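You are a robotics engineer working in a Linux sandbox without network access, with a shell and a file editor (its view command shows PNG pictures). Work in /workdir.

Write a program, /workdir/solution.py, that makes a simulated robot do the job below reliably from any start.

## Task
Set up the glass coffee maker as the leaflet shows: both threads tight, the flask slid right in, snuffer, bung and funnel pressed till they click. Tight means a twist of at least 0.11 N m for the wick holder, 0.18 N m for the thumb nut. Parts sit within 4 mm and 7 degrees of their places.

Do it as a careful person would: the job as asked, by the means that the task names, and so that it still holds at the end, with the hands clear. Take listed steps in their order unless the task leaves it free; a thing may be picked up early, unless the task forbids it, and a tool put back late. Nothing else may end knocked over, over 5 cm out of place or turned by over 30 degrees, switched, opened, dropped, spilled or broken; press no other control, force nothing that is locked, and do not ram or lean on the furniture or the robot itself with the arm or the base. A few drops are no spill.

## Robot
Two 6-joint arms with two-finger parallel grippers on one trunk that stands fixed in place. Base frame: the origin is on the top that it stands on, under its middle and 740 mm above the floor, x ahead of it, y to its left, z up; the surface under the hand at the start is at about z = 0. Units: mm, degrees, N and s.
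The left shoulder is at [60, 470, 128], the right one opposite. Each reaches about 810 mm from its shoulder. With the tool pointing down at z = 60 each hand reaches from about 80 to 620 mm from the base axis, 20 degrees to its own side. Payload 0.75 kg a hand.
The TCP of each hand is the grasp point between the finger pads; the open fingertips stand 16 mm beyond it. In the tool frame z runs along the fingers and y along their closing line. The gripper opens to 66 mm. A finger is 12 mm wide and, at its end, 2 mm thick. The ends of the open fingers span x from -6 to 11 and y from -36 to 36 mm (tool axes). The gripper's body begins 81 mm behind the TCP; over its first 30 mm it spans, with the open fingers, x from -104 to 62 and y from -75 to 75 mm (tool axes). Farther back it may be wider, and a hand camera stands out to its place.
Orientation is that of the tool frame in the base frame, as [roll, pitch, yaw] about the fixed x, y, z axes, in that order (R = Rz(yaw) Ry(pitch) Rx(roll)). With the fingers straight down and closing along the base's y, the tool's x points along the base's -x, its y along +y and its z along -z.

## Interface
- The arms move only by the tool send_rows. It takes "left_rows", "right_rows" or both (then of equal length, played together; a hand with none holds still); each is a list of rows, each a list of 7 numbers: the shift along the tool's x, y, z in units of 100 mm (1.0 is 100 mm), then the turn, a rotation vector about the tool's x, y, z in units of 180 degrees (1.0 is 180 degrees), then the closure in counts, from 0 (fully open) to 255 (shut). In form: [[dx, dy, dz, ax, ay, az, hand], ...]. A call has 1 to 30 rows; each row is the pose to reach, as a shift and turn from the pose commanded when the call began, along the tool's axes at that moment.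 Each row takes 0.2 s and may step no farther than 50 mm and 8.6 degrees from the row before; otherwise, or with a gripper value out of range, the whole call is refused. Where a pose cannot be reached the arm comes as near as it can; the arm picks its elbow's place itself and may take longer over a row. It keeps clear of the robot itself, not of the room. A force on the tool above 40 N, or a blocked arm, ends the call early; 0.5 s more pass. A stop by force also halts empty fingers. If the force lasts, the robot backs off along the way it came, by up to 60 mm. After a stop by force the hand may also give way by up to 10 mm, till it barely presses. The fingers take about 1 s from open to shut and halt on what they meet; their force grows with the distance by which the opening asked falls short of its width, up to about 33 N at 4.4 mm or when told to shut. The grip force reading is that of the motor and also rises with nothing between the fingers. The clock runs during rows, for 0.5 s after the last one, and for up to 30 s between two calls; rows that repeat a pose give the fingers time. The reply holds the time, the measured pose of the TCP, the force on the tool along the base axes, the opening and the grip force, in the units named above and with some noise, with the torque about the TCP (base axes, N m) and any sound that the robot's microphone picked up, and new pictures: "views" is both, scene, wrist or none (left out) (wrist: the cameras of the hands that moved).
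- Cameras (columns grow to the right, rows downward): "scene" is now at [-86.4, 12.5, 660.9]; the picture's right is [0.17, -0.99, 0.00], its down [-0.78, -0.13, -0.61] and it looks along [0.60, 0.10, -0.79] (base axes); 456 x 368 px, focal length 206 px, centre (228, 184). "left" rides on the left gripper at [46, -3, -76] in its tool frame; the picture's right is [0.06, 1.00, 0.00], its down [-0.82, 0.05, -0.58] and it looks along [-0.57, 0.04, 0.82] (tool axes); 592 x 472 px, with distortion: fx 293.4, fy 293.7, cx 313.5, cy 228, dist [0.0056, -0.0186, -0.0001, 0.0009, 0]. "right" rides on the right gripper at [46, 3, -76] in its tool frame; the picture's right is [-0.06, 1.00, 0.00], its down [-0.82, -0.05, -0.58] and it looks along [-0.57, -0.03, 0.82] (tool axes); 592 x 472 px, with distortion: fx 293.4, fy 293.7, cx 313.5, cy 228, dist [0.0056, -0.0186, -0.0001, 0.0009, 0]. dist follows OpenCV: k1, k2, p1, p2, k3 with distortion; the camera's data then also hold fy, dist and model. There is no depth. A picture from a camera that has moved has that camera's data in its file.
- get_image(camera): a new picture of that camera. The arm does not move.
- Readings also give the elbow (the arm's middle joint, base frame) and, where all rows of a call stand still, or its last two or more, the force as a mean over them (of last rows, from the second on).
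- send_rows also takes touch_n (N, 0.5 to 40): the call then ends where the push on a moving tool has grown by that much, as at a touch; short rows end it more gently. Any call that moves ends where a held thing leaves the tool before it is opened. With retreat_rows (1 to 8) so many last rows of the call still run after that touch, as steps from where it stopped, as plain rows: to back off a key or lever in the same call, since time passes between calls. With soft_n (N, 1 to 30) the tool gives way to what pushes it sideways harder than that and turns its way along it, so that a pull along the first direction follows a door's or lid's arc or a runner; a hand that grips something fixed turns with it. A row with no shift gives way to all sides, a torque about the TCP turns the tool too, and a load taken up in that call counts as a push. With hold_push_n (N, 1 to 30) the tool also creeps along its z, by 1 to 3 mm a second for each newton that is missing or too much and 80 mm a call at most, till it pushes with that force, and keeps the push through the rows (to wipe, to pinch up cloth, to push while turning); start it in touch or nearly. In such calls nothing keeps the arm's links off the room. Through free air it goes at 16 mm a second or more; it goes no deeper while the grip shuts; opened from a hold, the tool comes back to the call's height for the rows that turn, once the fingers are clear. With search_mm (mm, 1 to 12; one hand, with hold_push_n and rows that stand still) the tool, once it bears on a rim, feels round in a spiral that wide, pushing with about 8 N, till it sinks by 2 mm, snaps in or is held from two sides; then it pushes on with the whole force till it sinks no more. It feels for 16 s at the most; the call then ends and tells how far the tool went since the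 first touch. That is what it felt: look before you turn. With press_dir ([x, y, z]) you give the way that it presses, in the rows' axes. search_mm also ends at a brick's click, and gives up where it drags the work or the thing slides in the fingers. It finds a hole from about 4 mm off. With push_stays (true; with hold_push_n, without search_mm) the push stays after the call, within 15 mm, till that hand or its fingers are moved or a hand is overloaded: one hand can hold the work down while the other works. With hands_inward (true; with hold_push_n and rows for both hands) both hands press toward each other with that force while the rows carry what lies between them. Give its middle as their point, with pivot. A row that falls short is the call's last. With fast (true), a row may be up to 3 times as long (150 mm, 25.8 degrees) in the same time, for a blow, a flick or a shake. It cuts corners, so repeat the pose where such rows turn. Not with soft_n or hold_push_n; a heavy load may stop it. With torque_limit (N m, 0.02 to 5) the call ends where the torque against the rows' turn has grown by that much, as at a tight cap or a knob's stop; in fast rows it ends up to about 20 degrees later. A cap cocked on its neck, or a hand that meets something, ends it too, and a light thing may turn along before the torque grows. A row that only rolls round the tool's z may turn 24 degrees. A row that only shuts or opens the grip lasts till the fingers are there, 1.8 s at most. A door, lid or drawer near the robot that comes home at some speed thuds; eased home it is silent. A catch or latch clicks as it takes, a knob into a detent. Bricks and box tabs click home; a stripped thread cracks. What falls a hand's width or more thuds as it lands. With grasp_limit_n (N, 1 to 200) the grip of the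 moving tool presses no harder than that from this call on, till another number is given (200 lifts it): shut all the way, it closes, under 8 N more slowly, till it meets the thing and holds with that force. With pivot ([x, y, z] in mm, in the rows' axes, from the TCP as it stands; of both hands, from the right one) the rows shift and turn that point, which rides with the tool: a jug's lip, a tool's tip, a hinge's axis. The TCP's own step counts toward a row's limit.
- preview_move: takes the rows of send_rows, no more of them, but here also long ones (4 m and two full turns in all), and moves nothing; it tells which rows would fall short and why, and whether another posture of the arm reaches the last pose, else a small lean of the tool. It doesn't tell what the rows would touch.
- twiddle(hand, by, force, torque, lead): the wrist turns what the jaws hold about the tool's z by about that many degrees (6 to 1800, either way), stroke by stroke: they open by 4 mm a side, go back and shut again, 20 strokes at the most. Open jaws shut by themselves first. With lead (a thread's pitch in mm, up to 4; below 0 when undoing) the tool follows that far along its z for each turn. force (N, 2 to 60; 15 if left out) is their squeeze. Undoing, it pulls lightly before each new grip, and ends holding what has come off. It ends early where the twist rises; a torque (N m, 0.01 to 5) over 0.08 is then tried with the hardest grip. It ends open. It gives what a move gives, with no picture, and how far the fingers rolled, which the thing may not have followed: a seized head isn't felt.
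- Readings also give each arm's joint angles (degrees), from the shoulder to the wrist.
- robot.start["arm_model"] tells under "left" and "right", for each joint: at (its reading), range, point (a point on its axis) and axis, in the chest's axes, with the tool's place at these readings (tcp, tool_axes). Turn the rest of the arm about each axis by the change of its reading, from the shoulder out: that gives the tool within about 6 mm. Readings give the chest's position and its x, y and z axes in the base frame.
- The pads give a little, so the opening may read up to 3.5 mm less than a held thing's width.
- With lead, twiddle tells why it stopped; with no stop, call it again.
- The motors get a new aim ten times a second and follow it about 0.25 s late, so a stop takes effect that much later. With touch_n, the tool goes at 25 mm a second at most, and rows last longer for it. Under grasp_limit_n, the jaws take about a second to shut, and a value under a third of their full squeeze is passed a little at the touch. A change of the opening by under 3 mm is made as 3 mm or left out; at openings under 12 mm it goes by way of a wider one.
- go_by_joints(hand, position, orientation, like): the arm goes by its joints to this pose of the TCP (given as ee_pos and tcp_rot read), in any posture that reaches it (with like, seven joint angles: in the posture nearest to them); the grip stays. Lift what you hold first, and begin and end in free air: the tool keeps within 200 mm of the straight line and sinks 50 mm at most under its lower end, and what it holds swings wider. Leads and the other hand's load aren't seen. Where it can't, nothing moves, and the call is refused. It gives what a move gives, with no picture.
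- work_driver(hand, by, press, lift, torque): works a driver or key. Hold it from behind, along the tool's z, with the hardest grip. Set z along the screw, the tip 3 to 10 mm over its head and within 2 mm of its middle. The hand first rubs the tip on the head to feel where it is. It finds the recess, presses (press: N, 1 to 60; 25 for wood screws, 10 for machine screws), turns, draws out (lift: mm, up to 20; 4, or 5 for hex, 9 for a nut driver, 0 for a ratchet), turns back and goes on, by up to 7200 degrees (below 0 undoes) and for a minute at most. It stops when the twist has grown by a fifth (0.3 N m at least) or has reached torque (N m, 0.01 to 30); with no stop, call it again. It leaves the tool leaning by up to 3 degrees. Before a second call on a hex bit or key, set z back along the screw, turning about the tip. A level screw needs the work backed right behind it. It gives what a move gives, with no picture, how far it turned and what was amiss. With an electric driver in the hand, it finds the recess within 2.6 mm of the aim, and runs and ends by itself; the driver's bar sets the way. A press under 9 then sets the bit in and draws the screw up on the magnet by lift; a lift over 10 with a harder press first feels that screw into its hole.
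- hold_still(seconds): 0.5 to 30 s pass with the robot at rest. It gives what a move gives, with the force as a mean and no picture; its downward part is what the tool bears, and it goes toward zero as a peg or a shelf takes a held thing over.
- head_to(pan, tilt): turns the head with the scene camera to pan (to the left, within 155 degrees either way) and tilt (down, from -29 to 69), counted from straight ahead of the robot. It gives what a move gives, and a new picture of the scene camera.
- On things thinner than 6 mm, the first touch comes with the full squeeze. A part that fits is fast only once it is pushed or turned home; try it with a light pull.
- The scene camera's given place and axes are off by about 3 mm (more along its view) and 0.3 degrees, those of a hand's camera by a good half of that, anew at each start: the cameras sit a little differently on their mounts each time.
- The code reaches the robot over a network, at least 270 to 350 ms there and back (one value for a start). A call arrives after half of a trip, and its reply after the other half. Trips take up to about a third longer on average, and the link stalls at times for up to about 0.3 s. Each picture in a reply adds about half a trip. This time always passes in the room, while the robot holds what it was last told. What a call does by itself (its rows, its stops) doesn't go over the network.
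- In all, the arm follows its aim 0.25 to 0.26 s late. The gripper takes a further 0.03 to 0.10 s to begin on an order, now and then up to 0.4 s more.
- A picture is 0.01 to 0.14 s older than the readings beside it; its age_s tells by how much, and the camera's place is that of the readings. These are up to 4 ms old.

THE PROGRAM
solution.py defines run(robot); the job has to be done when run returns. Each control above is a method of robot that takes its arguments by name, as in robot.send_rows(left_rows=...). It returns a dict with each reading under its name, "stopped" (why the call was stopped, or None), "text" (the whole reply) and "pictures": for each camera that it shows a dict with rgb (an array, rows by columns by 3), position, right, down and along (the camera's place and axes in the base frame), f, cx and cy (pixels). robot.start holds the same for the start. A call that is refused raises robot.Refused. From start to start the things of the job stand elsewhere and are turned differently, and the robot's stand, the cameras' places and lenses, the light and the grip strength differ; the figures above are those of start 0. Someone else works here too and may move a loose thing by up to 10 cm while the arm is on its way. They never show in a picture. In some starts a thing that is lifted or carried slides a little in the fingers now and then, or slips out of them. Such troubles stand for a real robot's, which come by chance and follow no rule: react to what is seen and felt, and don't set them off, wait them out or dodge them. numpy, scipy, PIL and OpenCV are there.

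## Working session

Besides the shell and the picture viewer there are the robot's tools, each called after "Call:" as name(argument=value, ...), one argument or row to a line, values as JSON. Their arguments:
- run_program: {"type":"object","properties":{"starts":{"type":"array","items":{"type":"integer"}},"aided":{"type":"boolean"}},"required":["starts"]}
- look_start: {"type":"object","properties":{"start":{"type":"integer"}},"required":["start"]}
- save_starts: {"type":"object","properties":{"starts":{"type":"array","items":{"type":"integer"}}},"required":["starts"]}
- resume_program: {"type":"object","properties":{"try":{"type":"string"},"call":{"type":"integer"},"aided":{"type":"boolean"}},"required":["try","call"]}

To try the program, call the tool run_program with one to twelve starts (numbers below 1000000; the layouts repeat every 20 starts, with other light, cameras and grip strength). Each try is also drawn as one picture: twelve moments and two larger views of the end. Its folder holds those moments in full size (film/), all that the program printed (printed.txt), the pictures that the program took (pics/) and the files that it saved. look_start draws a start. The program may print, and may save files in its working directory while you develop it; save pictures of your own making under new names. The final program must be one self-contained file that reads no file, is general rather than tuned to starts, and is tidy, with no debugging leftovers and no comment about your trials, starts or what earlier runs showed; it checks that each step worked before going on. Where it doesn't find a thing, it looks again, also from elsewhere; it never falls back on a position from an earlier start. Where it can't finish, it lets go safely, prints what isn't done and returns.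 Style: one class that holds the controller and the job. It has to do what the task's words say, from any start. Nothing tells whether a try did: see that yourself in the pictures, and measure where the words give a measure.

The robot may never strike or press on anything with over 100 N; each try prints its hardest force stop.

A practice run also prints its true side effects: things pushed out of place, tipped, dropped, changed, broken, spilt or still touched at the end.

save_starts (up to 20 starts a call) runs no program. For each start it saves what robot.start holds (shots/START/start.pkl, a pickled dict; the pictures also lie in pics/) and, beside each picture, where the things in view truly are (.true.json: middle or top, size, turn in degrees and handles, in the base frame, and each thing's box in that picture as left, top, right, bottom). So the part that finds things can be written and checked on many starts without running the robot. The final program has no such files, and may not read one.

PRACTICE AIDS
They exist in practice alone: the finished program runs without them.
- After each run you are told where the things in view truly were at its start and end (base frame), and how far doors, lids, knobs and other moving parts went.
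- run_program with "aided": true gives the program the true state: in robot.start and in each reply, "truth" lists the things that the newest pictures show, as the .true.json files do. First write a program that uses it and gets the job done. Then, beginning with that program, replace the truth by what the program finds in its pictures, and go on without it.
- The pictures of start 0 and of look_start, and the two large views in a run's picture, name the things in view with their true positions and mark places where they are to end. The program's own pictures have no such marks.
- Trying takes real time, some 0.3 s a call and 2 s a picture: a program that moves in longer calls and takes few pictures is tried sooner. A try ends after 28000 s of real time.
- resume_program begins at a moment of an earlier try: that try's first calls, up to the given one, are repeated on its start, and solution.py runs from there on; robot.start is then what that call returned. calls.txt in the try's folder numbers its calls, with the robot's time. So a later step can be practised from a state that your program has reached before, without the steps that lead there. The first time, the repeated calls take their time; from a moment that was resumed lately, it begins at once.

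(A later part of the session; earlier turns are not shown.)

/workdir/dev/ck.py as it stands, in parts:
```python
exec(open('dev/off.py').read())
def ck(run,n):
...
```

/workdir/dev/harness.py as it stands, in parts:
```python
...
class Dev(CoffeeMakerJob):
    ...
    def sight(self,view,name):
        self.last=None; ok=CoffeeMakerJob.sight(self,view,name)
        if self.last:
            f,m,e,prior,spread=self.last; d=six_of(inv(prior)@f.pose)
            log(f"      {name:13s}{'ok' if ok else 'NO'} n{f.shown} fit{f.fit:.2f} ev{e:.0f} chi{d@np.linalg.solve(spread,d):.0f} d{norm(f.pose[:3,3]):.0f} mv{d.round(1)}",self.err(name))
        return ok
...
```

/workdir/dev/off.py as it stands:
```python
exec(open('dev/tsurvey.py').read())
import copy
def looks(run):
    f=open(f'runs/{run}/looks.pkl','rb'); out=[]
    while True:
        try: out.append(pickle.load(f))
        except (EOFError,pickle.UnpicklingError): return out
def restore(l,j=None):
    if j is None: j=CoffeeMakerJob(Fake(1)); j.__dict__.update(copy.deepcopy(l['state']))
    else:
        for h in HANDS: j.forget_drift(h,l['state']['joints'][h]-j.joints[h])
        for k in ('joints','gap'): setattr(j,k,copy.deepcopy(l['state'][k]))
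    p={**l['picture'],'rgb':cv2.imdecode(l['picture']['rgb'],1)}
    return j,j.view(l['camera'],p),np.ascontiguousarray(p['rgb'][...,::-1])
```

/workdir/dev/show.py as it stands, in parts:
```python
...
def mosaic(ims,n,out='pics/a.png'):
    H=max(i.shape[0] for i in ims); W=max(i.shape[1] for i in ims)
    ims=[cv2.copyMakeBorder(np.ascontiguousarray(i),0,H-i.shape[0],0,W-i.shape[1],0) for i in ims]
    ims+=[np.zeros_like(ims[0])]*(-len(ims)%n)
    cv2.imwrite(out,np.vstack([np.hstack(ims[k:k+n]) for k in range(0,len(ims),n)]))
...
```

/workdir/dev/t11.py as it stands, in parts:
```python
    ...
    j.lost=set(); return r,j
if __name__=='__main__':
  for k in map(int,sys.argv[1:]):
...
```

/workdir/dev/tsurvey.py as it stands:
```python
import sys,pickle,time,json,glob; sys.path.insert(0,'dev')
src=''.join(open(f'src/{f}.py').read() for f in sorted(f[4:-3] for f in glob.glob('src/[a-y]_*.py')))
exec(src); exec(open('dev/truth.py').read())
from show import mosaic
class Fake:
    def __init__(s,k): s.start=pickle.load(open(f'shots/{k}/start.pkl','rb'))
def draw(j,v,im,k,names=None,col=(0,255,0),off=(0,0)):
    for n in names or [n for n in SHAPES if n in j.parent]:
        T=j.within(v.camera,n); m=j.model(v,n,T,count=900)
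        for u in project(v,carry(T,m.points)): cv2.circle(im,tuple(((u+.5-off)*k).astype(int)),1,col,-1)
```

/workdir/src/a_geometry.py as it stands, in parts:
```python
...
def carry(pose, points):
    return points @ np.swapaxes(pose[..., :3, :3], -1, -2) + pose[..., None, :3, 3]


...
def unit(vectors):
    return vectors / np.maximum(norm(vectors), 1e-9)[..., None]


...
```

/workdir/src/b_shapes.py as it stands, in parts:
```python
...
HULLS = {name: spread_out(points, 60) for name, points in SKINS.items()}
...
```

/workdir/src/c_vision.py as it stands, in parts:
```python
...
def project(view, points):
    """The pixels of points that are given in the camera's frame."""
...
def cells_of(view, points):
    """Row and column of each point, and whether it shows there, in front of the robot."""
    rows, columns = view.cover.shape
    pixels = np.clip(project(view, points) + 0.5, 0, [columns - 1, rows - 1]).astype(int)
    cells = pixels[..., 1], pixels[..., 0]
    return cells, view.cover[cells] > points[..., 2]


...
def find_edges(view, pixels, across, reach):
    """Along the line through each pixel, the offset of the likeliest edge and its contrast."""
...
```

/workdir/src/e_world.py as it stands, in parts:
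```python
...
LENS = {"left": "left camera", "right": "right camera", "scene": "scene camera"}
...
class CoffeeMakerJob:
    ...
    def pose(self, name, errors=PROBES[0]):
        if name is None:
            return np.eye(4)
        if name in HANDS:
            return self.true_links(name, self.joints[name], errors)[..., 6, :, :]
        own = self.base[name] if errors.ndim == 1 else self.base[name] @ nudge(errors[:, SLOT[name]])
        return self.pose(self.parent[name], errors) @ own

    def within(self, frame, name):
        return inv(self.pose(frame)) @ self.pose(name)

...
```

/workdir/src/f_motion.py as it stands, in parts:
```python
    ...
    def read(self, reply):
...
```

Call:
run_program(
  starts=[1,9,17,3,5,6],
  aided=true,
)

```text
start 1: the program ran to its end; ended at 1235 s after 534 calls; force stops 0; side effects: coffee bung is still touched; picture: runs/039_start1/film.png
truly, at the start (base frame, mm): coffee maker stand middle [221.0, -12.0, 104.0], turned 94.0 degrees; spirit burner middle [297.0, -221.0, 18.0], turned 106.0 degrees; flask bracket middle [101.0, -177.0, 10.0], turned 104.0 degrees; coffee flask middle [233.0, 204.0, 63.0], turned 69.0 degrees; filter rod middle [100.0, 288.0, 75.0], turned 57.0 degrees; funnel lid middle [243.0, 323.0, 17.0], turned 119.0 degrees; wick holder middle [354.0, 8.0, 14.0], turned 67.0 degrees; snuffer cap middle [257.0, -321.0, 9.0], turned 61.0 degrees; thumb nut middle [168.0, -379.0, 12.0], turned 70.0 degrees; rubber bung middle [351.0, 95.0, 12.0], turned 110.0 degrees; glass funnel middle [56.0, 221.0, 127.0], turned 57.0 degrees; funnel holder middle [70.0, 248.0, 65.0], turned 57.0 degrees
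truly, at the end (base frame, mm): coffee maker stand middle [224.0, -15.0, 104.0], turned 89.0 degrees; spirit burner middle [224.0, 1.0, 24.0], turned 13.0 degrees; flask bracket middle [225.0, -26.0, 186.0], turned 88.0 degrees; coffee flask middle [226.0, -1.0, 139.0], turned 128.0 degrees; filter rod middle [100.0, 288.0, 75.0], turned 57.0 degrees; funnel lid middle [243.0, 323.0, 17.0], turned 119.0 degrees; wick holder middle [224.0, 1.0, 46.0], turned -166.0 degrees; snuffer cap middle [224.0, 1.0, 56.0], turned 135.0 degrees; thumb nut middle [224.0, -72.0, 207.0], turned -82.0 degrees; rubber bung middle [224.0, -2.0, 236.0], turned 50.0 degrees; glass funnel middle [56.0, 221.0, 127.0], turned 57.0 degrees; funnel holder middle [70.0, 248.0, 65.0], turned 57.0 degrees
burn@13 wick@45 wick@78 [197] snuffer: the snuffer did not go in
snuf@166 brac@238 thum@277 thum@309 flas@452 [513] bung: the bung does not show between the fingers
[516] bung: the bung does not show between the fingers
[519] bung: the bung does not show between the fingers
[522] bung: the bung does not show between the fingers
[525] bung: the bung does not show between the fingers
[528] bung: the bung does not show between the fingers
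[531] bung: the bung does not show between the fingers
[534] bung: the bung does not show between the fingers
gave up on the bung
end t1232 wall 947 cpu 164

start 9: the program ran to its end; ended at 789 s after 361 calls; force stops 1, the hardest at 40 N; side effects: none; picture: runs/039_start9/film.png
truly, at the start (base frame, mm): coffee maker stand middle [201.0, -10.0, 104.0], turned 83.0 degrees; spirit burner middle [309.0, -216.0, 18.0], turned 76.0 degrees; flask bracket middle [193.0, -228.0, 10.0], turned 71.0 degrees; coffee flask middle [231.0, 193.0, 63.0], turned 110.0 degrees; filter rod middle [34.0, 308.0, 75.0], turned 109.0 degrees; funnel lid middle [360.0, 212.0, 17.0], turned 86.0 degrees; wick holder middle [346.0, -16.0, 14.0], turned 82.0 degrees; snuffer cap middle [369.0, -272.0, 9.0], turned 96.0 degrees; thumb nut middle [175.0, -351.0, 12.0], turned 92.0 degrees; rubber bung middle [341.0, 62.0, 12.0], turned 70.0 degrees; glass funnel middle [60.0, 233.0, 127.0], turned 109.0 degrees; funnel holder middle [46.0, 260.0, 65.0], turned 109.0 degrees
truly, at the end (base frame, mm): coffee maker stand middle [201.0, -10.0, 104.0], turned 82.0 degrees; spirit burner middle [203.0, 4.0, 24.0], turned -34.0 degrees; flask bracket middle [200.0, -21.0, 185.0], turned 83.0 degrees; coffee flask middle [231.0, 193.0, 63.0], turned 110.0 degrees; filter rod middle [34.0, 308.0, 75.0], turned 109.0 degrees; funnel lid middle [360.0, 212.0, 17.0], turned 86.0 degrees; wick holder middle [203.0, 4.0, 46.0], turned -108.0 degrees; snuffer cap middle [203.0, 4.0, 56.0], turned 59.0 degrees; thumb nut middle [194.0, -67.0, 213.0], turned 26.0 degrees; rubber bung middle [341.0, 62.0, 12.0], turned 70.0 degrees; glass funnel middle [60.0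, 233.0, 127.0], turned 109.0 degrees; funnel holder middle [46.0, 260.0, 65.0], turned 109.0 degrees; leaflet middle [-202.0, 50.0, 133.0], turned 98.0 degrees
burn@11 wick@42 wick@84 [197] snuffer: the snuffer is not where it was
[230] snuffer: the snuffer did not go in
snuf@194 brac@254 [329] thumb nut: the thumb nut did not go in
thum@295 [361] Traceback (most recent call last):
  File "solution.py", line 528, in find_edges
    profile = sum(cv2.remap(view.sharp, np.float32(lines + aside * across[:, None, ::-1] * [-1, 1]), None,
              ~~~^^^^^^^^^^^^^^^^^^^^^^^^^^^^^^^^^^^^^^^^^^^^^^^^^^^^^^^^^^^^^^^^^^^^^^^^^^^^^^^^^^^^^^^^^
                            cv2.INTER_CUBIC, borderMode=cv2.BORDER_REPLICATE) for aside in (-1, 0, 1)) / 3
                            ^^^^^^^^^^^^^^^^^^^^^^^^^^^^^^^^^^^^^^^^^^^^^^^^^^^^^^^^^^^^^^^^^^^^^^^^^^
  File "solution.py", line 528, in <genexpr>
    profile = sum(cv2.remap(view.sharp, np.float32(lines + aside * across[:, None, ::-1] * [-1, 1]), None,
                  ~~~~~~~~~^^^^^^^^^^^^^^^^^^^^^^^^^^^^^^^^^^^^^^^^^^^^^^^^^^^^^^^^^^^^^^^^^^^^^^^^^^^^^^^
                            cv2.INTER_CUBIC, borderMode=cv2.BORDER_REPLICATE) for aside in (-1, 0, 1)) / 3
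                            ^^^^^^^^^^^^^^^^^^^^^^^^^^^^^^^^^^^^^^^^^^^^^^^^^
cv2.error: OpenCV(4.12.0) /io/opencv/modules/imgproc/src/imgwarp.cpp:1703: error: (-215:Assertion failed) !_map1.empty() in function 'remap'


end t789 wall 601 cpu 106

start 17: the program ran to its end; ended at 1369 s after 617 calls; force stops 0; side effects: coffee bung is still touched; picture: runs/039_start17/film.png
truly, at the start (base frame, mm): coffee maker stand middle [205.0, -12.0, 104.0], turned -130.0 degrees; spirit burner middle [-26.0, 125.0, 18.0], turned -89.0 degrees; flask bracket middle [151.0, 172.0, 10.0], turned -62.0 degrees; coffee flask middle [112.0, -210.0, 63.0], turned -106.0 degrees; filter rod middle [278.0, -371.0, 75.0], turned -123.0 degrees; funnel lid middle [9.0, -322.0, 17.0], turned -107.0 degrees; wick holder middle [44.0, 101.0, 14.0], turned -114.0 degrees; snuffer cap middle [15.0, 208.0, 9.0], turned -71.0 degrees; thumb nut middle [110.0, 301.0, 12.0], turned -63.0 degrees; rubber bung middle [49.0, -94.0, 12.0], turned -108.0 degrees; glass funnel middle [321.0, -304.0, 127.0], turned -123.0 degrees; leaflet middle [499.0, 55.0, 133.0], turned -98.0 degrees; funnel holder middle [308.0, -331.0, 65.0], turned -123.0 degrees
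truly, at the end (base frame, mm): coffee maker stand middle [206.0, -10.0, 104.0], turned -127.0 degrees; spirit burner middle [197.0, -21.0, 24.0], turned -74.0 degrees; flask bracket middle [213.0, -1.0, 186.0], turned -128.0 degrees; coffee flask middle [198.0, -21.0, 139.0], turned -145.0 degrees; filter rod middle [278.0, -371.0, 75.0], turned -123.0 degrees; funnel lid middle [9.0, -322.0, 17.0], turned -107.0 degrees; wick holder middle [197.0, -21.0, 46.0], turned -48.0 degrees; snuffer cap middle [197.0, -21.0, 56.0], turned -51.0 degrees; thumb nut middle [241.0, 36.0, 207.0], turned 131.0 degrees; rubber bung middle [197.0, -21.0, 240.0], turned 12.0 degrees; glass funnel middle [321.0, -304.0, 127.0], turned -123.0 degrees; leaflet middle [499.0, 55.0, 133.0], turned -98.0 degrees; funnel holder middle [308.0, -331.0, 65.0], turned -123.0 degrees
burn@11 wick@60 wick@106 [203] snuffer: the snuffer is not where it was
snuf@198 brac@251 [338] thumb nut: the thumb nut did not go in
thum@306 thum@363 [559] flask: the flask did not go in
flas@504 [608] bung: the bung does not show between the fingers
[611] bung: the bung does not show between the fingers
[614] bung: the bung does not show between the fingers
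[617] Traceback (most recent call last):
  File "solution.py", line 528, in find_edges
    profile = sum(cv2.remap(view.sharp, np.float32(lines + aside * across[:, None, ::-1] * [-1, 1]), None,
              ~~~^^^^^^^^^^^^^^^^^^^^^^^^^^^^^^^^^^^^^^^^^^^^^^^^^^^^^^^^^^^^^^^^^^^^^^^^^^^^^^^^^^^^^^^^^
                            cv2.INTER_CUBIC, borderMode=cv2.BORDER_REPLICATE) for aside in (-1, 0, 1)) / 3
                            ^^^^^^^^^^^^^^^^^^^^^^^^^^^^^^^^^^^^^^^^^^^^^^^^^^^^^^^^^^^^^^^^^^^^^^^^^^
  File "solution.py", line 528, in <genexpr>
    profile = sum(cv2.remap(view.sharp, np.float32(lines + aside * across[:, None, ::-1] * [-1, 1]), None,
                  ~~~~~~~~~^^^^^^^^^^^^^^^^^^^^^^^^^^^^^^^^^^^^^^^^^^^^^^^^^^^^^^^^^^^^^^^^^^^^^^^^^^^^^^^
                            cv2.INTER_CUBIC, borderMode=cv2.BORDER_REPLICATE) for aside in (-1, 0, 1)) / 3
                            ^^^^^^^^^^^^^^^^^^^^^^^^^^^^^^^^^^^^^^^^^^^^^^^^^
cv2.error: OpenCV(4.12.0) /io/opencv/modules/imgproc/src/imgwarp.cpp:1703: error: (-215:Assertion failed) !_map1.empty() in function 'remap'


end t1369 wall 1142 cpu 150

start 3: the program ran to its end; ended at 1482 s after 630 calls; force stops 0; side effects: coffee bung is still touched; picture: runs/039_start3/film.png
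truly, at the start (base frame, mm): coffee maker stand middle [216.0, -45.0, 104.0], turned 115.0 degrees; spirit burner middle [346.0, -193.0, 18.0], turned 116.0 degrees; flask bracket middle [227.0, -281.0, 10.0], turned 87.0 degrees; coffee flask middle [287.0, 195.0, 63.0], turned 103.0 degrees; filter rod middle [69.0, 225.0, 75.0], turned 109.0 degrees; funnel lid middle [219.0, 372.0, 17.0], turned 122.0 degrees; wick holder middle [356.0, -92.0, 14.0], turned 65.0 degrees; snuffer cap middle [292.0, -339.0, 9.0], turned 91.0 degrees; thumb nut middle [304.0, -394.0, 12.0], turned 92.0 degrees; rubber bung middle [348.0, 106.0, 12.0], turned 98.0 degrees; glass funnel middle [96.0, 150.0, 127.0], turned 109.0 degrees
truly, at the end (base frame, mm): coffee maker stand middle [217.0, -46.0, 104.0], turned 110.0 degrees; spirit burner middle [211.0, -31.0, 24.0], turned 40.0 degrees; flask bracket middle [222.0, -56.0, 186.0], turned 109.0 degrees; coffee flask middle [213.0, -31.0, 139.0], turned 52.0 degrees; filter rod middle [69.0, 225.0, 75.0], turned 109.0 degrees; funnel lid middle [219.0, 372.0, 17.0], turned 122.0 degrees; wick holder middle [211.0, -31.0, 46.0], turned 70.0 degrees; snuffer cap middle [211.0, -31.0, 56.0], turned 123.0 degrees; thumb nut middle [237.0, -99.0, 207.0], turned 32.0 degrees; rubber bung middle [203.0, -24.0, 233.0], turned 95.0 degrees; glass funnel middle [96.0, 150.0, 127.0], turned 109.0 degrees; funnel holder middle [82.0, 177.0, 65.0], turned 109.0 degrees; leaflet middle [-174.0, -102.0, 133.0], turned 87.0 degrees
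burn@13 [83] wick holder: the wick holder did not go in
wick@46 wick@114 [211] snuffer: the snuffer is not where it was
snuf@201 brac@254 thum@288 thum@325 [533] flask: the flask did not go in
[557] flask: the flask did not go in
flas@477 [614] bung: the bung does not show between the fingers
[617] bung: the bung does not show between the fingers
[629] bung: the bung and its place do not show together
[630] bung: no clear way for the left arm
[630] bung: no clear way for the left arm
[630] bung: no clear way for the left arm
[630] bung: no clear way for the left arm
[630] bung: no clear way for the left arm
gave up on the bung
end t1482 wall 1174 cpu 178

start 5: the program ran to its end; ended at 1493 s after 640 calls; force stops 0; side effects: coffee bung is still touched; picture: runs/039_start5/film.png
truly, at the start (base frame, mm): coffee maker stand middle [191.0, 31.0, 104.0], turned 77.0 degrees; spirit burner middle [157.0, -135.0, 18.0], turned 64.0 degrees; flask bracket middle [159.0, -255.0, 10.0], turned 65.0 degrees; coffee flask middle [337.0, 207.0, 63.0], turned 99.0 degrees; filter rod middle [172.0, 324.0, 75.0], turned 56.0 degrees; funnel lid middle [336.0, 353.0, 17.0], turned 65.0 degrees; wick holder middle [325.0, -195.0, 14.0], turned 65.0 degrees; snuffer cap middle [363.0, -261.0, 9.0], turned 90.0 degrees; thumb nut middle [235.0, -413.0, 12.0], turned 70.0 degrees; rubber bung middle [308.0, 14.0, 12.0], turned 84.0 degrees; glass funnel middle [127.0, 258.0, 127.0], turned 56.0 degrees; funnel holder middle [140.0, 285.0, 65.0], turned 56.0 degrees
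truly, at the end (base frame, mm): coffee maker stand middle [186.0, 30.0, 104.0], turned 72.0 degrees; spirit burner middle [190.0, 44.0, 24.0], turned -169.0 degrees; flask bracket middle [183.0, 19.0, 186.0], turned 71.0 degrees; coffee flask middle [192.0, 43.0, 139.0], turned 90.0 degrees; filter rod middle [172.0, 324.0, 75.0], turned 56.0 degrees; funnel lid middle [336.0, 353.0, 17.0], turned 65.0 degrees; wick holder middle [190.0, 44.0, 46.0], turned -169.0 degrees; snuffer cap middle [190.0, 44.0, 56.0], turned 167.0 degrees; thumb nut middle [168.0, -24.0, 207.0], turned 160.0 degrees; rubber bung middle [192.0, 42.0, 240.0], turned -13.0 degrees; glass funnel middle [127.0, 258.0, 127.0], turned 56.0 degrees; funnel holder middle [140.0, 285.0, 65.0], turned 56.0 degrees; leaflet middle [-176.0, -1.0, 133.0], turned 89.0 degrees
[25] burner: the burner does not show between the fingers
burn@11 wick@49 wick@97 snuf@195 brac@235 [326] thumb nut: the thumb nut does not sit in its place
thum@275 thum@358 [573] flask: the flask did not go in
flas@524 [618] bung: the bung does not show between the fingers
[621] bung: the bung does not show between the fingers
[624] bung: the bung does not show between the fingers
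[627] bung: the bung does not show between the fingers
[630] bung: the bung does not show between the fingers
[633] bung: the bung does not show between the fingers
[636] bung: the bung does not show between the fingers
[640] bung: the bung does not show between the fingers
gave up on the bung
end t1490 wall 1171 cpu 184

start 6: the program ran to its end; ended at 1485 s after 668 calls; force stops 0; side effects: coffee bung is still touched; picture: runs/039_start6/film.png
truly, at the start (base frame, mm): coffee maker stand middle [156.0, -68.0, 104.0], turned 127.0 degrees; spirit burner middle [260.0, -230.0, 18.0], turned 84.0 degrees; flask bracket middle [167.0, -256.0, 10.0], turned 82.0 degrees; coffee flask middle [197.0, 163.0, 63.0], turned 64.0 degrees; filter rod middle [5.0, 223.0, 75.0], turned 109.0 degrees; funnel lid middle [214.0, 284.0, 17.0], turned 59.0 degrees; wick holder middle [300.0, -105.0, 14.0], turned 100.0 degrees; snuffer cap middle [239.0, -339.0, 9.0], turned 102.0 degrees; thumb nut middle [274.0, -389.0, 12.0], turned 60.0 degrees; rubber bung middle [317.0, -17.0, 12.0], turned 81.0 degrees; glass funnel middle [32.0, 148.0, 127.0], turned 109.0 degrees
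truly, at the end (base frame, mm): coffee maker stand middle [159.0, -71.0, 104.0], turned 125.0 degrees; spirit burner middle [149.0, -59.0, 24.0], turned -13.0 degrees; flask bracket middle [165.0, -79.0, 186.0], turned 124.0 degrees; coffee flask middle [152.0, -58.0, 139.0], turned 109.0 degrees; filter rod middle [5.0, 223.0, 75.0], turned 109.0 degrees; funnel lid middle [214.0, 284.0, 17.0], turned 59.0 degrees; wick holder middle [149.0, -59.0, 46.0], turned 78.0 degrees; snuffer cap middle [149.0, -59.0, 56.0], turned 107.0 degrees; thumb nut middle [191.0, -117.0, 207.0], turned 154.0 degrees; rubber bung middle [151.0, -56.0, 243.0], turned 45.0 degrees; glass funnel middle [32.0, 148.0, 127.0], turned 109.0 degrees; funnel holder middle [18.0, 175.0, 65.0], turned 109.0 degrees; leaflet middle [-226.0, 44.0, 133.0], turned 72.0 degrees
burn@13 wick@60 wick@93 snuf@195 [279] bracket: the bracket did not go in
brac@236 [318] thumb nut: the thumb nut is not where it was
thum@312 thum@358 [576] flask: the flask did not go in
[603] flask: the flask did not go in
flas@516 [646] bung: the bung does not show between the fingers
[649] bung: the bung does not show between the fingers
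[652] bung: the bung does not show between the fingers
[655] bung: the bung does not show between the fingers
[658] bung: the bung does not show between the fingers
[661] bung: the bung does not show between the fingers
[664] bung: the bung does not show between the fingers
[668] bung: the bung does not show between the fingers
gave up on the bung
end t1482 wall 1174 cpu 189
```

```bash
cd /workdir; ./lg 039_start1 485 516 "lost|lid|snuf|burn|wick|thumb|filter|funnel" | sed 's/err\[/e[/' | tail -75
```

```text
492 t1138 install/slide_in l n3 p[225.1 -0.9 205.9] F[-0.9 -0.2 4.9] T[ 0.24 0.05 -0.01] g50.4
493 t1140 install/press_home/press l n4 p[225.1 -0.9 205.9] F[-0.2 -0.9 4.1] T[0.17 0.04 0.03] g50.4
494 t1141 install/press_home/press l n4 p[225.1 -0.9 205.9] F[ 0. -0.5 4.1] T[ 0.15 0.06 -0.02] g50.4
495 LOOK 106 left <module>/install
 flask ok n368 fit0.57 ev23 chi0 d206 mv[ 0.2 -0. -0.1 0. -0.1 0. ] e[-3.3 -1.2 -0.4] tilt 1.2/1
 stand ok n262 fit0.64 ev25 chi2 d280 mv[-0.5 0.8 -0.8 -0.2 0.2 0.9] e[-3.3 -1.3 -1.1] tilt 0.0/0 yaw 0.5
 bracket ok n229 fit0.62 ev23 chi9 d143 mv[-0.2 -0. -0. -0.9 -0.7 -1.3] e[-3.5 -2.6 -0.5] tilt 1.0/0 yaw -0.2
 bung ok n134 fit0.81 ev44 chi0 d339 mv[ 0.1 -0.4 -0.3 -0.2 -0.1 -0.1] e[-2.5 -2.4 -0.1] tilt 0.2/0
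496 LOOK 107 right <module>/install
 bracket ok n327 fit0.72 ev40 chi6 d151 mv[ 0.6 0.3 -0.8 0.1 -0.8 -0.2] e[-3.8 -2.2 -0.3] tilt 0.8/0 yaw -0.3
 flask ok n251 fit0.55 ev13 chi1 d238 mv[-0. -0.1 -0.3 -0. -0.1 0. ] e[-3.5 -1. -0.6] tilt 1.1/1
 bung ok n128 fit0.74 ev16 chi0 d410 mv[-0.3 -0.3 0.3 -0.5 -0.3 -0.1] e[-2.6 -2.4 -0.1] tilt 0.2/0
 stand ok n123 fit0.56 ev7 chi4 d292 mv[-0.6 0.7 0.7 0.1 -0. 0. ] e[-3.7 -1.4 -1.1] tilt 0.0/0 yaw 0.3
 misfit flask [ 0.91 -0.09 1.57] lean 0.4 doubt 0.30
497 t1146 install/grip l n1 p[225.3 -1.1 205.8] F[ 1. -1.7 2.5] T[0.08 0.04 0. ] g62.4
498 t1148 install/glide l n6 p[223. 0.7 241.5] F[-2. 6.6 -2.5] T[-0.06 0.02 0.03] g62.4
499 LOOK 108 left <module>/install
 flask ok n400 fit0.56 ev25 chi1 d241 mv[ 0.6 1.8 -1. 0.8 -0.5 0. ] e[-4.4 -1.6 -0.4] tilt 0.4/0
 bracket ok n309 fit0.66 ev34 chi1 d171 mv[ 0.3 -0.1 -0.1 -0.4 -0.4 0. ] e[-4.3 -2.2 -0.2] tilt 0.7/0 yaw -0.3
 stand ok n273 fit0.64 ev24 chi1 d314 mv[-0.5 -0.2 -0.3 -0.2 0.2 0.1] e[-4.1 -1.2 -1.1] tilt 0.0/0 yaw 0.3
 bung ok n133 fit0.78 ev47 chi1 d370 mv[ 0.5 0.1 -1.4 0. -0.3 -0. ] e[-2.7 -2.3 -0.1] tilt 0.2/0
500 LOOK 109 right <module>/install
 bracket ok n310 fit0.72 ev39 chi4 d151 mv[ 0. -0.2 -0.6 0.1 -0.6 -0.1] e[-4. -2.1 -0.2] tilt 0.7/0 yaw -0.2
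 flask ok n331 fit0.60 ev19 chi1 d239 mv[-0.5 0.1 -0.1 -0. -0. 0. ] e[-4.2 -1.5 -0.8] tilt 0.3/0
 bung ok n128 fit0.72 ev16 chi0 d412 mv[ 0.4 0.5 -0.3 -0.3 -0.2 0. ] e[-2.8 -2.4 -0.1] tilt 0.2/0
 stand NO n123 fit0.54 ev7 chi3 d292 mv[-0.5 0.7 0.7 0.1 -0. 0. ] e[-4.1 -1.3 -1.1] tilt 0.0/0 yaw 0.9
 misfit flask [-0.78 0.01 0.04] lean 0.7 doubt 0.30
501 t1157 drive r n22 p[ 385.2 -406.3 414.8] F[3.9 1.4 4.3] T[-0.03 0.04 -0.03] g65.6
 went right chart[ 10. 330. 280. 0. 0. 20.] cost 0 cpu 0.2
=== install bung call 501 t1157 wall 858 cpu 132
502 t1159 install/pick/go_over/grip l n1 p[222.5 0.7 243. ] F[-2. 5.9 -3.5] T[-0.03 0. -0.02] g65.6
503 t1164 drive l n21 p[347.8 101.5 100.3] F[-3.7 3.4 -1.5] T[-0.02 -0.06 0.01] g65.6
 went left chart[-52. 468. -28. -23. 0. 10.] cost 28 cpu 0.1
504 LOOK 110 left <module>/install/pick
 stand ok n105 fit0.83 ev13 chi1 d255 mv[-0.4 -0.7 -0.4 -0. -0. 0. ] e[-4.1 -1.3 -1.1] tilt 0.0/0 yaw 0.9
 bung ok n256 fit0.73 ev44 chi3 d181 mv[-1. -0.1 0.6 -0.4 0. -0. ] e[-2.7 -2.5 -0.1] tilt 0.2/0
505 t1168 install/pick/glide l n8 p[349.9 97.5 50. ] F[-0.1 0. 1.6] T[0.02 0.07 0.03] g65.6
506 LOOK 111 left <module>/install/pick
 bung ok n351 fit0.70 ev44 chi1 d134 mv[ 0.1 0.3 1. 0.1 0.1 -0. ] e[-2.7 -2.6 -0.1] tilt 0.2/0
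 stand ok n36 fit0.81 ev4 chi0 d223 mv[ 0.3 -0.3 0.1 -0. -0.1 -0.1] e[-3.6 -1.3 -1.2] tilt 0.0/0 yaw 0.7
507 t1171 install/pick/glide l n4 p[350.7 95.2 34.5] F[0.5 0.1 1.1] T[ 0.03 0.07 -0.07] g65.6
508 t1173 pick/shut_on/settle l n6 p[350.4 95.9 27.4] F[-0.4 0. 1.6] T[0.05 0.07 0.02] g65.6
509 t1175 pick/shut_on/settle l n6 p[350.2 94.7 29. ] F[ 0.8 -0.7 1. ] T[0.03 0.08 0.05] g65.6
510 t1177 install/pick/shut_on/grip l n1 p[349.3 95.2 27.8] F[0.1 1.6 5.2] T[ 0.17 0.01 -0.03] g33.6
511 t1179 install/pick/glide l n6 p[348.6 95.2 65.1] F[ 0. -0.6 -3.2] T[-0.07 -0.01 -0.03] g33.6
512 LOOK 112 left install/pick/check_load
 bung NO n289 fit0.37 ev21 chi1 d116 mv[ 0.6 -0.8 -0.9 -0.2 -0.2 0. ] e[-2.9 -2. 0.1] tilt 0.2/1
 stand ok n76 fit0.90 ev9 chi1 d230 mv[ 0.4 -0.2 -0.3 -0. -0.2 -0. ] e[-3.6 -1.3 -1.2] tilt 0.0/0 yaw 0.7
 stand ok n90 fit0.89 ev11 chi1 d230 mv[ 0.4 -0.2 -0.3 -0. -0.2 -0. ] e[-3.6 -1.3 -1.2] tilt 0.0/0 yaw 0.7
 bung NO n287 fit0.36 ev21 chi0 d116 mv[ 0.4 -1. -0.8 -0.2 -0. 0. ] e[-3. -2.2 0.2] tilt 0.2/1
 bung NO n274 fit0.36 ev21 chi0 d116 mv[ 0.4 -1.1 -1. -0.3 -0.1 0. ] e[-2.9 -2. 0.1] tilt 0.2/1
 stand ok n84 fit0.89 ev9 chi1 d230 mv[ 0.5 -0.2 -0.2 -0. -0.2 -0. ] e[-3.6 -1.3 -1.2] tilt 0.0/0 yaw 0.7
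513 LOOK 113 left install/pick/check_load
 bung NO n267 fit0.35 ev21 chi0 d116 mv[ 0.6 -1.2 -1.1 -0.1 -0.6 0. ] e[-3. -2.2 -0.8] tilt 0.2/1
 stand ok n92 fit0.87 ev10 chi2 d230 mv[ 0.7 -0.1 -0.2 -0.1 -0.1 -0. ] e[-3.6 -1.3 -1.2] tilt 0.0/0 yaw 0.7
 stand ok n85 fit0.89 ev9 chi3 d230 mv[ 0.7 -0.1 -0.2 -0. -0.1 -0. ] e[-3.6 -1.3 -1.2] tilt 0.0/0 yaw 0.7
 bung NO n279 fit0.36 ev23 chi2 d123 mv[ 1.9 -6.9 -5.5 -5.4 -0.7 -0. ] e[-3. -2.3 -0.7] tilt 0.2/1
 bung NO n275 fit0.34 ev22 chi0 d117 mv[ 0.1 -1.8 -1.5 -0.9 0.8 -0. ] e[-3. -2.2 -0.8] tilt 0.2/1
 stand ok n82 fit0.87 ev9 chi3 d230 mv[ 0.7 -0.1 -0.3 -0.1 -0.1 -0. ] e[-3.6 -1.3 -1.2] tilt 0.0/0 yaw 0.7
!!! the bung does not show between the fingers ['step', 'install', 'pick', 'check_load']
=== install bung call 513 t1179 wall 874 cpu 137
514 t1187 drive l n14 p[228.8 0.6 257.9] F[-2.8 7.2 -4.7] T[-0.06 -0.02 -0.09] g33.6
 went left chart[-71. 498. 128. -26. -0. 10.] cost 23 cpu 0.2
515 LOOK 114 left install/line_up/check_load
 bracket ok n143 fit0.67 ev25 chi1 d201 mv[-0.4 0.3 0.9 0.5 0.5 0.1] e[-3.8 -2.1 -0.2] tilt 0.7/0 yaw -0.1
 flask ok n390 fit0.58 ev15 chi2 d257 mv[ 0.3 -0.1 1.1 -0.1 0. 0. ] e[-3.9 -1.5 -0.9] tilt 0.3/0
 stand ok n165 fit0.61 ev14 chi3 d331 mv[ 0.3 -0.8 0.6 -0.3 -0.1 -0.6] e[-3.4 -1.3 -1.2] tilt 0.0/0 yaw 0.5
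 bung NO n273 fit0.37 ev14 chi1 d116 mv[ 0.7 -1.2 -1.2 -0. -2.3 -0. ] e[-3.2 -1.3 -0.3] tilt 0.4/1
516 LOOK 115 left install/line_up/check_load
 bracket ok n147 fit0.67 ev25 chi2 d201 mv[ 0. -0. 0.3 0.2 0.5 0.1] e[-3.9 -2.1 -0.3] tilt 0.7/0 yaw -0.0
 flask ok n390 fit0.60 ev14 chi1 d257 mv[ 0.4 -0. 0.5 -0. -0. -0. ] e[-3.9 -1.5 -0.8] tilt 0.3/0
 stand ok n150 fit0.63 ev14 chi1 d330 mv[ 0.3 -0.2 0.9 -0. -0. -0.3] e[-3.5 -1.3 -1.2] tilt 0.0/0 yaw 0.4
 bung NO n286 fit0.35 ev14 chi0 d117 mv[ 0.1 -1.8 -1.8 -0.6 -0.5 -0. ] e[-3.2 -1.3 -1.4] tilt 0.5/1
!!! the bung does not show between the fingers ['step', 'install', 'line_up', 'check_load']
=== install bung call 516 t1187 wall 883 cpu 140
```

```bash
cd /workdir && cat > dev/v.py <<'E'
"""v.py NAME RUN:look ... : crop round NAME, plain and with the fitted model (green ok / red not)"""
exec(open('dev/off.py').read())
def nth(run,n,C={}):
    if run not in C: C[run]=looks(run)
    return C[run][n]
def crop(j,v,im,name,size=380,flip=True):
    T=j.within(v.camera,name); px=project(v,carry(T,HULLS[name])); px=np.clip(px,0,[591,471]); c=(px.min(0)+px.max(0))/2; w=int(min(max(np.ptp(px,axis=0).max()*1.25,70),470))
    o=np.clip(c-w/2,0,[im.shape[1]-w,im.shape[0]-w]).astype(int); k=size/w
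    a=cv2.resize(im[o[1]:o[1]+w,o[0]:o[0]+w],(size,size),interpolation=cv2.INTER_CUBIC); b=a.copy(); j.last=None; ok=j.sight(v,name); txt=str(ok)
    if j.last:
        f,m=j.last[:2]; P=carry(f.pose,m.points); u=project(v,P); sh=cells_of(v,P)[1]; N=m.normals@f.pose[:3,:3].T; off,con=find_edges(v,u,unit(N[:,:2]),2)
        q=con**2/(con**2+.035**2)/(1+(off/.7)**2); txt+=f' {f.fit:.2f}'
        for p,s,g in zip(u,sh,q): cv2.circle(b,tuple(((p+.5-o)*k).astype(int)),1,(0,int(255*min(1,g*1.5)),int(255*min(1,2-2*g))) if s else (255,0,0),-1)
    if flip and v.camera!=LENS['scene']: a,b=(np.ascontiguousarray(x[::-1,::-1]) for x in (a,b))
    cv2.putText(b,txt,(4,16),0,.5,(255,255,255),1); return [a,b]
if __name__=='__main__':
    ims=[]; name=None
    for s in sys.argv[1:]:
        if ':' not in s: name=eval(s); continue
        run,ns=s.split(':')
        for n in ns.split(','):
            j,v,im=restore(nth(run.replace('_','_start'),int(n))); ims+=crop(j,v,im,name) if name else [np.ascontiguousarray(im[::-1,::-1] if v.camera!=LENS['scene'] else im)]
    mosaic(ims,4 if name else 3)
E
python3 dev/v.py BUNG 039_1:111,112,114 FLASK 039_1:106
```

```text
(no output)
```

View /workdir/pics/a.png

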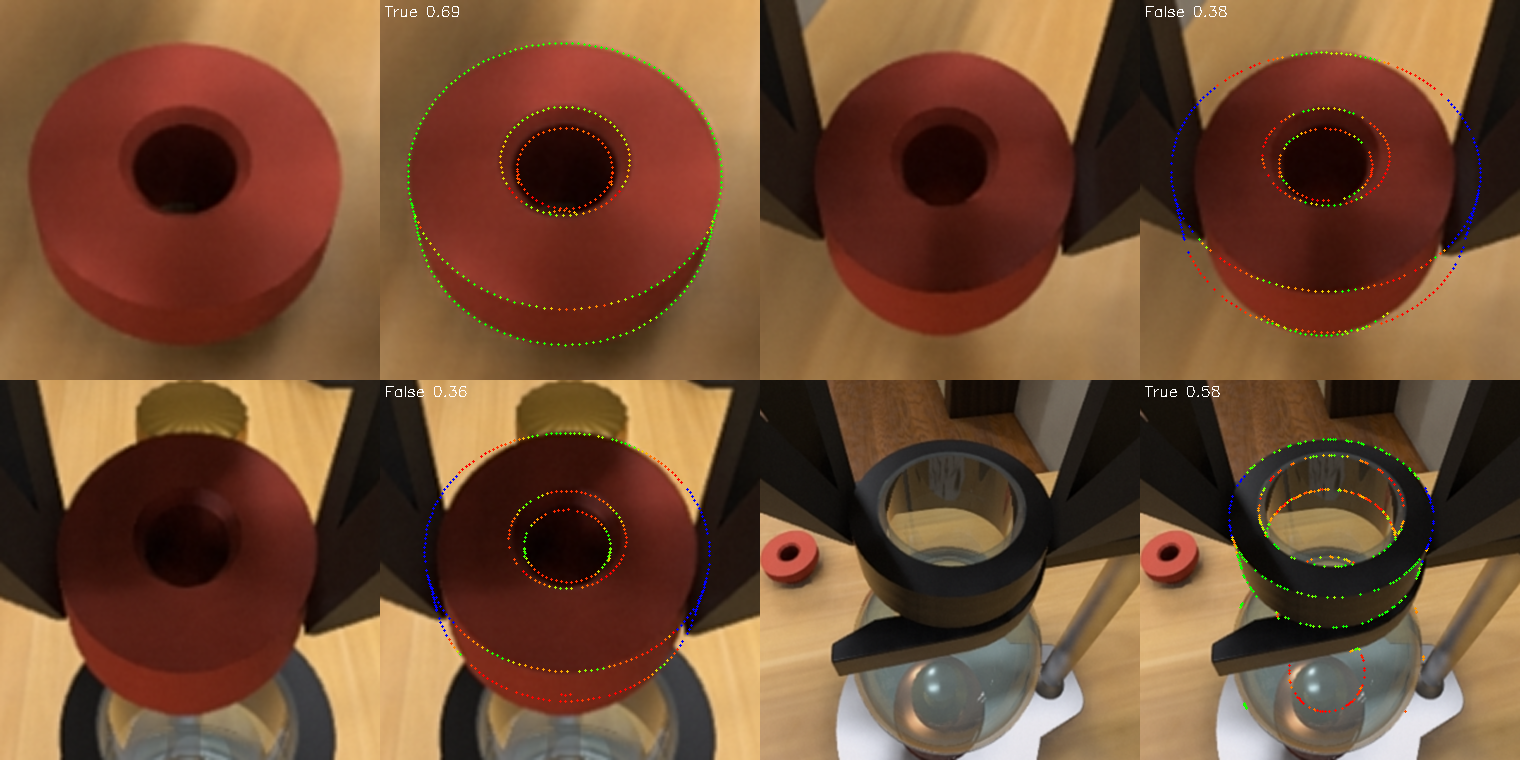

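```bash
cd /workdir && D="lost|lid|burn|thumb|filter|funnel|flask|bung|brack|stand"; ./lg 039_start1 184 199 "$D" ; echo; ./lg 039_start9 216 232 "$D"
```

```text
184 t440 drive l n30 p[141.9 39.4 134.6] F[-0.1 3.9 0.8] T[-0.02 0.02 -0.06] g66.0
185 t441 drive l n3 p[146.5 36.5 129.1] F[1.2 3.7 0.1] T[ 0.01 0.03 -0.08] g66.0
 went left chart[-79. 439. -4. 49. 0. 45.] cost 21 cpu 0.5
186 LOOK 42 left line_up/watch/peer
 wick holder ok n181 fit0.63 ev33 chi3 d204 mv[ 1.1 0.1 -0.2 -0. -0.5 0.1] err[-3.4 -1.7 0.1] tilt 0.1/0
187 t444 install/line_up/glide r n4 p[214.8 7.5 91. ] F[0.1 2. 2.1] T[-0.04 0.04 -0.02] g16.8
188 t446 install/line_up/settle r n6 p[214.4 6.8 82.9] F[-1.5 -2.4 1.6] T[ 0.06 -0.06 0.01] g16.8
189 t448 install/line_up/settle r n6 p[215.3 7.3 84.5] F[-1. -2.1 -0.3] T[ 0. -0.03 -0.03] g16.8
190 LOOK 43 right <module>/install/line_up
 wick holder ok n118 fit0.66 ev6 chi1 d133 mv[ 0.2 -0.1 -0.9 -0.1 -0.6 0.1] err[-3.6 -1.6 0. ] tilt 0.1/0
 snuffer ok n63 fit0.90 ev17 chi0 d103 mv[-0. 0.1 -0. 0.2 0.2 0. ] err[-3.8 -1.7 0.7] tilt 0.3/0
191 LOOK 44 left <module>/install/line_up
 wick holder ok n170 fit0.66 ev31 chi2 d203 mv[ 2.4 0.4 1.1 0.1 -0.8 0.1] err[-3.5 -1.6 -0.1] tilt 0.2/0
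 misfit snuffer [-0.59 -0.33 0.51] lean 0.1 doubt 0.39
192 t453 install/slide_in r n4 p[214.5 8.4 79.4] F[0.3 0.7 1.6] T[-0.06 0. -0.04] g16.8
193 t454 install/slide_in r n4 p[214.1 9.2 76.8] F[ 0. -0.5 4. ] T[-0.09 -0.01 0.04] g16.8
194 t456 install/slide_in r n4 p[214.5 8.7 75.7] F[-0.3 0.4 6.8] T[-0.17 0. -0.04] g16.8
195 LOOK 45 right <module>/install
 wick holder NO n132 fit0.47 ev3 chi16 d128 mv[-0.3 -1.4 -4.6 -1.8 0.7 -0. ] err[-4.8 -3.6 -0.1] tilt 0.2/0
 snuffer ok n63 fit0.89 ev18 chi0 d103 mv[-0. -0. 0.1 0.1 -0. 0. ] err[-3.5 -1.2 1. ] tilt 0.6/1
196 LOOK 46 left <module>/install
 wick holder NO n115 fit0.54 ev30 chi28 d209 mv[-2.7 -2.3 -2.4 1.4 -1. 0.8] err[-4.7 -3.6 -0.1] tilt 0.2/0
197 t460 install/glide r n4 p[214.9 8.1 80.7] F[-0.2 0.3 -3. ] T[0.1 0.02 0.02] g16.8
!!! the snuffer did not go in ['step', 'install']
=== install snuffer call 197 t460 wall 361 cpu 72
198 t466 drive l n22 p[346.7 308.9 405.4] F[-3.4 1. -4.9] T[-0.03 -0.02 0.05] g66.0
 went left chart[-30. 330. 280. 0. 0. 20.] cost 2 cpu 0.2
199 t470 drive r n18 p[210.7 4.6 104.6] F[ 1.9 6.2 -1.3] T[ 0.05 0.03 -0.02] g16.8
 went right chart[ 72. 495. -24. 53. -0. -9.] cost 17 cpu 0.1

216 t489 drive l n21 p[232.6 134.4 146.9] F[-0.4 0.1 1.4] T[ 0.03 -0.03 0.05] g65.9
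 went left chart[-62. 385. 20. -43. 0. 45.] cost 28 cpu 0.0
217 LOOK 46 left line_up/watch/peer
 wick holder ok n146 fit0.72 ev31 chi2 d258 mv[ 1.5 2.4 -2. -0. -0.5 -0.2] err[ 4.2 -1.1 0.7] tilt 0.2/0
218 t492 install/line_up/glide r n4 p[205.9 3. 89.1] F[-0.3 1.6 2.1] T[-0.05 0.02 -0.03] g16.8
219 t494 install/line_up/settle r n6 p[204. 2.8 83.7] F[-0.4 -1.4 0.4] T[-0.08 -0.04 -0.02] g16.8
220 t496 install/line_up/settle r n6 p[205. 4.1 85.1] F[-1.1 0. 0.5] T[-0.05 -0.03 -0.03] g16.8
221 LOOK 47 right <module>/install/line_up
 wick holder ok n176 fit0.62 ev21 chi2 d134 mv[ 0.2 -0. -1. 0.3 1. -0. ] err[ 4.3 -0.4 0.3] tilt 0.1/0
 snuffer ok n61 fit0.89 ev20 chi0 d107 mv[-0.4 -0.1 0.4 -0.3 0.3 -0.1] err[ 5. -1. 1.6] tilt 0.4/2
222 LOOK 48 left <module>/install/line_up
 wick holder ok n129 fit0.66 ev30 chi1 d256 mv[ 0.6 1.1 -1.1 -0. -0.3 -0.1] err[ 4.3 -0.4 0.2] tilt 0.1/0
223 t501 drive l n7 p[202. 137.9 147.1] F[ 2.8 -2.6 0.4] T[-0.02 0.03 -0.08] g65.9
 went left chart[-67. 366. 19. -23. 0. 45.] cost 22 cpu 0.0
224 LOOK 49 left line_up/watch/peer
 wick holder ok n126 fit0.71 ev32 chi1 d258 mv[ 0.4 2.1 -1.4 -0. -0. 0. ] err[ 4.3 -0.3 0.2] tilt 0.1/0
 misfit snuffer [-0.47 -0.18 -0.44] lean 0.3 doubt 0.69
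225 t505 install/slide_in r n3 p[204.1 3.8 80.3] F[-0.9 -2.4 0. ] T[ 0.05 0. -0.02] g16.8
226 t506 install/slide_in r n4 p[203.9 5.1 77.9] F[1.4 0.9 2.2] T[-0.04 0.05 -0.03] g16.8
227 t508 install/slide_in r n4 p[204.8 4.7 76.6] F[-0.9 -1.3 2.8] T[ 0.05 -0.14 -0.09] g16.8
228 LOOK 50 right <module>/install
 wick holder ok n131 fit0.70 ev15 chi5 d125 mv[-0.7 -0.3 0.8 -0.7 1.9 -0.1] err[ 2.4 -1.4 0.2] tilt 0.3/0
 snuffer ok n61 fit0.79 ev15 chi0 d107 mv[-0.1 -0.1 0.3 -0.1 -0.3 -0. ] err[ 4.7 -0.5 4.7] tilt 0.5/2
229 LOOK 51 left <module>/install
 wick holder ok n82 fit0.74 ev32 chi3 d257 mv[-0.2 1.3 -0.9 -0.1 -0.6 0.3] err[ 3.4 -1.4 0.2] tilt 0.2/0
230 t512 install/glide r n4 p[205.2 4.4 84.4] F[ 0.5 0.3 -2.2] T[0.04 0.01 0.06] g16.8
!!! the snuffer did not go in ['step', 'install']
=== install snuffer call 230 t512 wall 395 cpu 72
231 t517 drive l n19 p[342.9 306.3 404.1] F[-2.7 2.5 -4.6] T[-0.05 -0.02 -0.04] g65.9
 went left chart[-30. 330. 280. 0. 0. 20.] cost 2 cpu 0.0
232 t524 drive r n30 p[221.6 42.4 162.8] F[-2.1 -6.5 -1.9] T[0.05 0. 0.01] g16.8
```

```bash
cd /workdir && python3 dev/v.py WICK 039_1:43,44,45,46 039_9:47,48,50,51; cp pics/a.png pics/b.png; python3 dev/v.py None 039_1:43,44 039_9:48
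```

```text
(no output)
```

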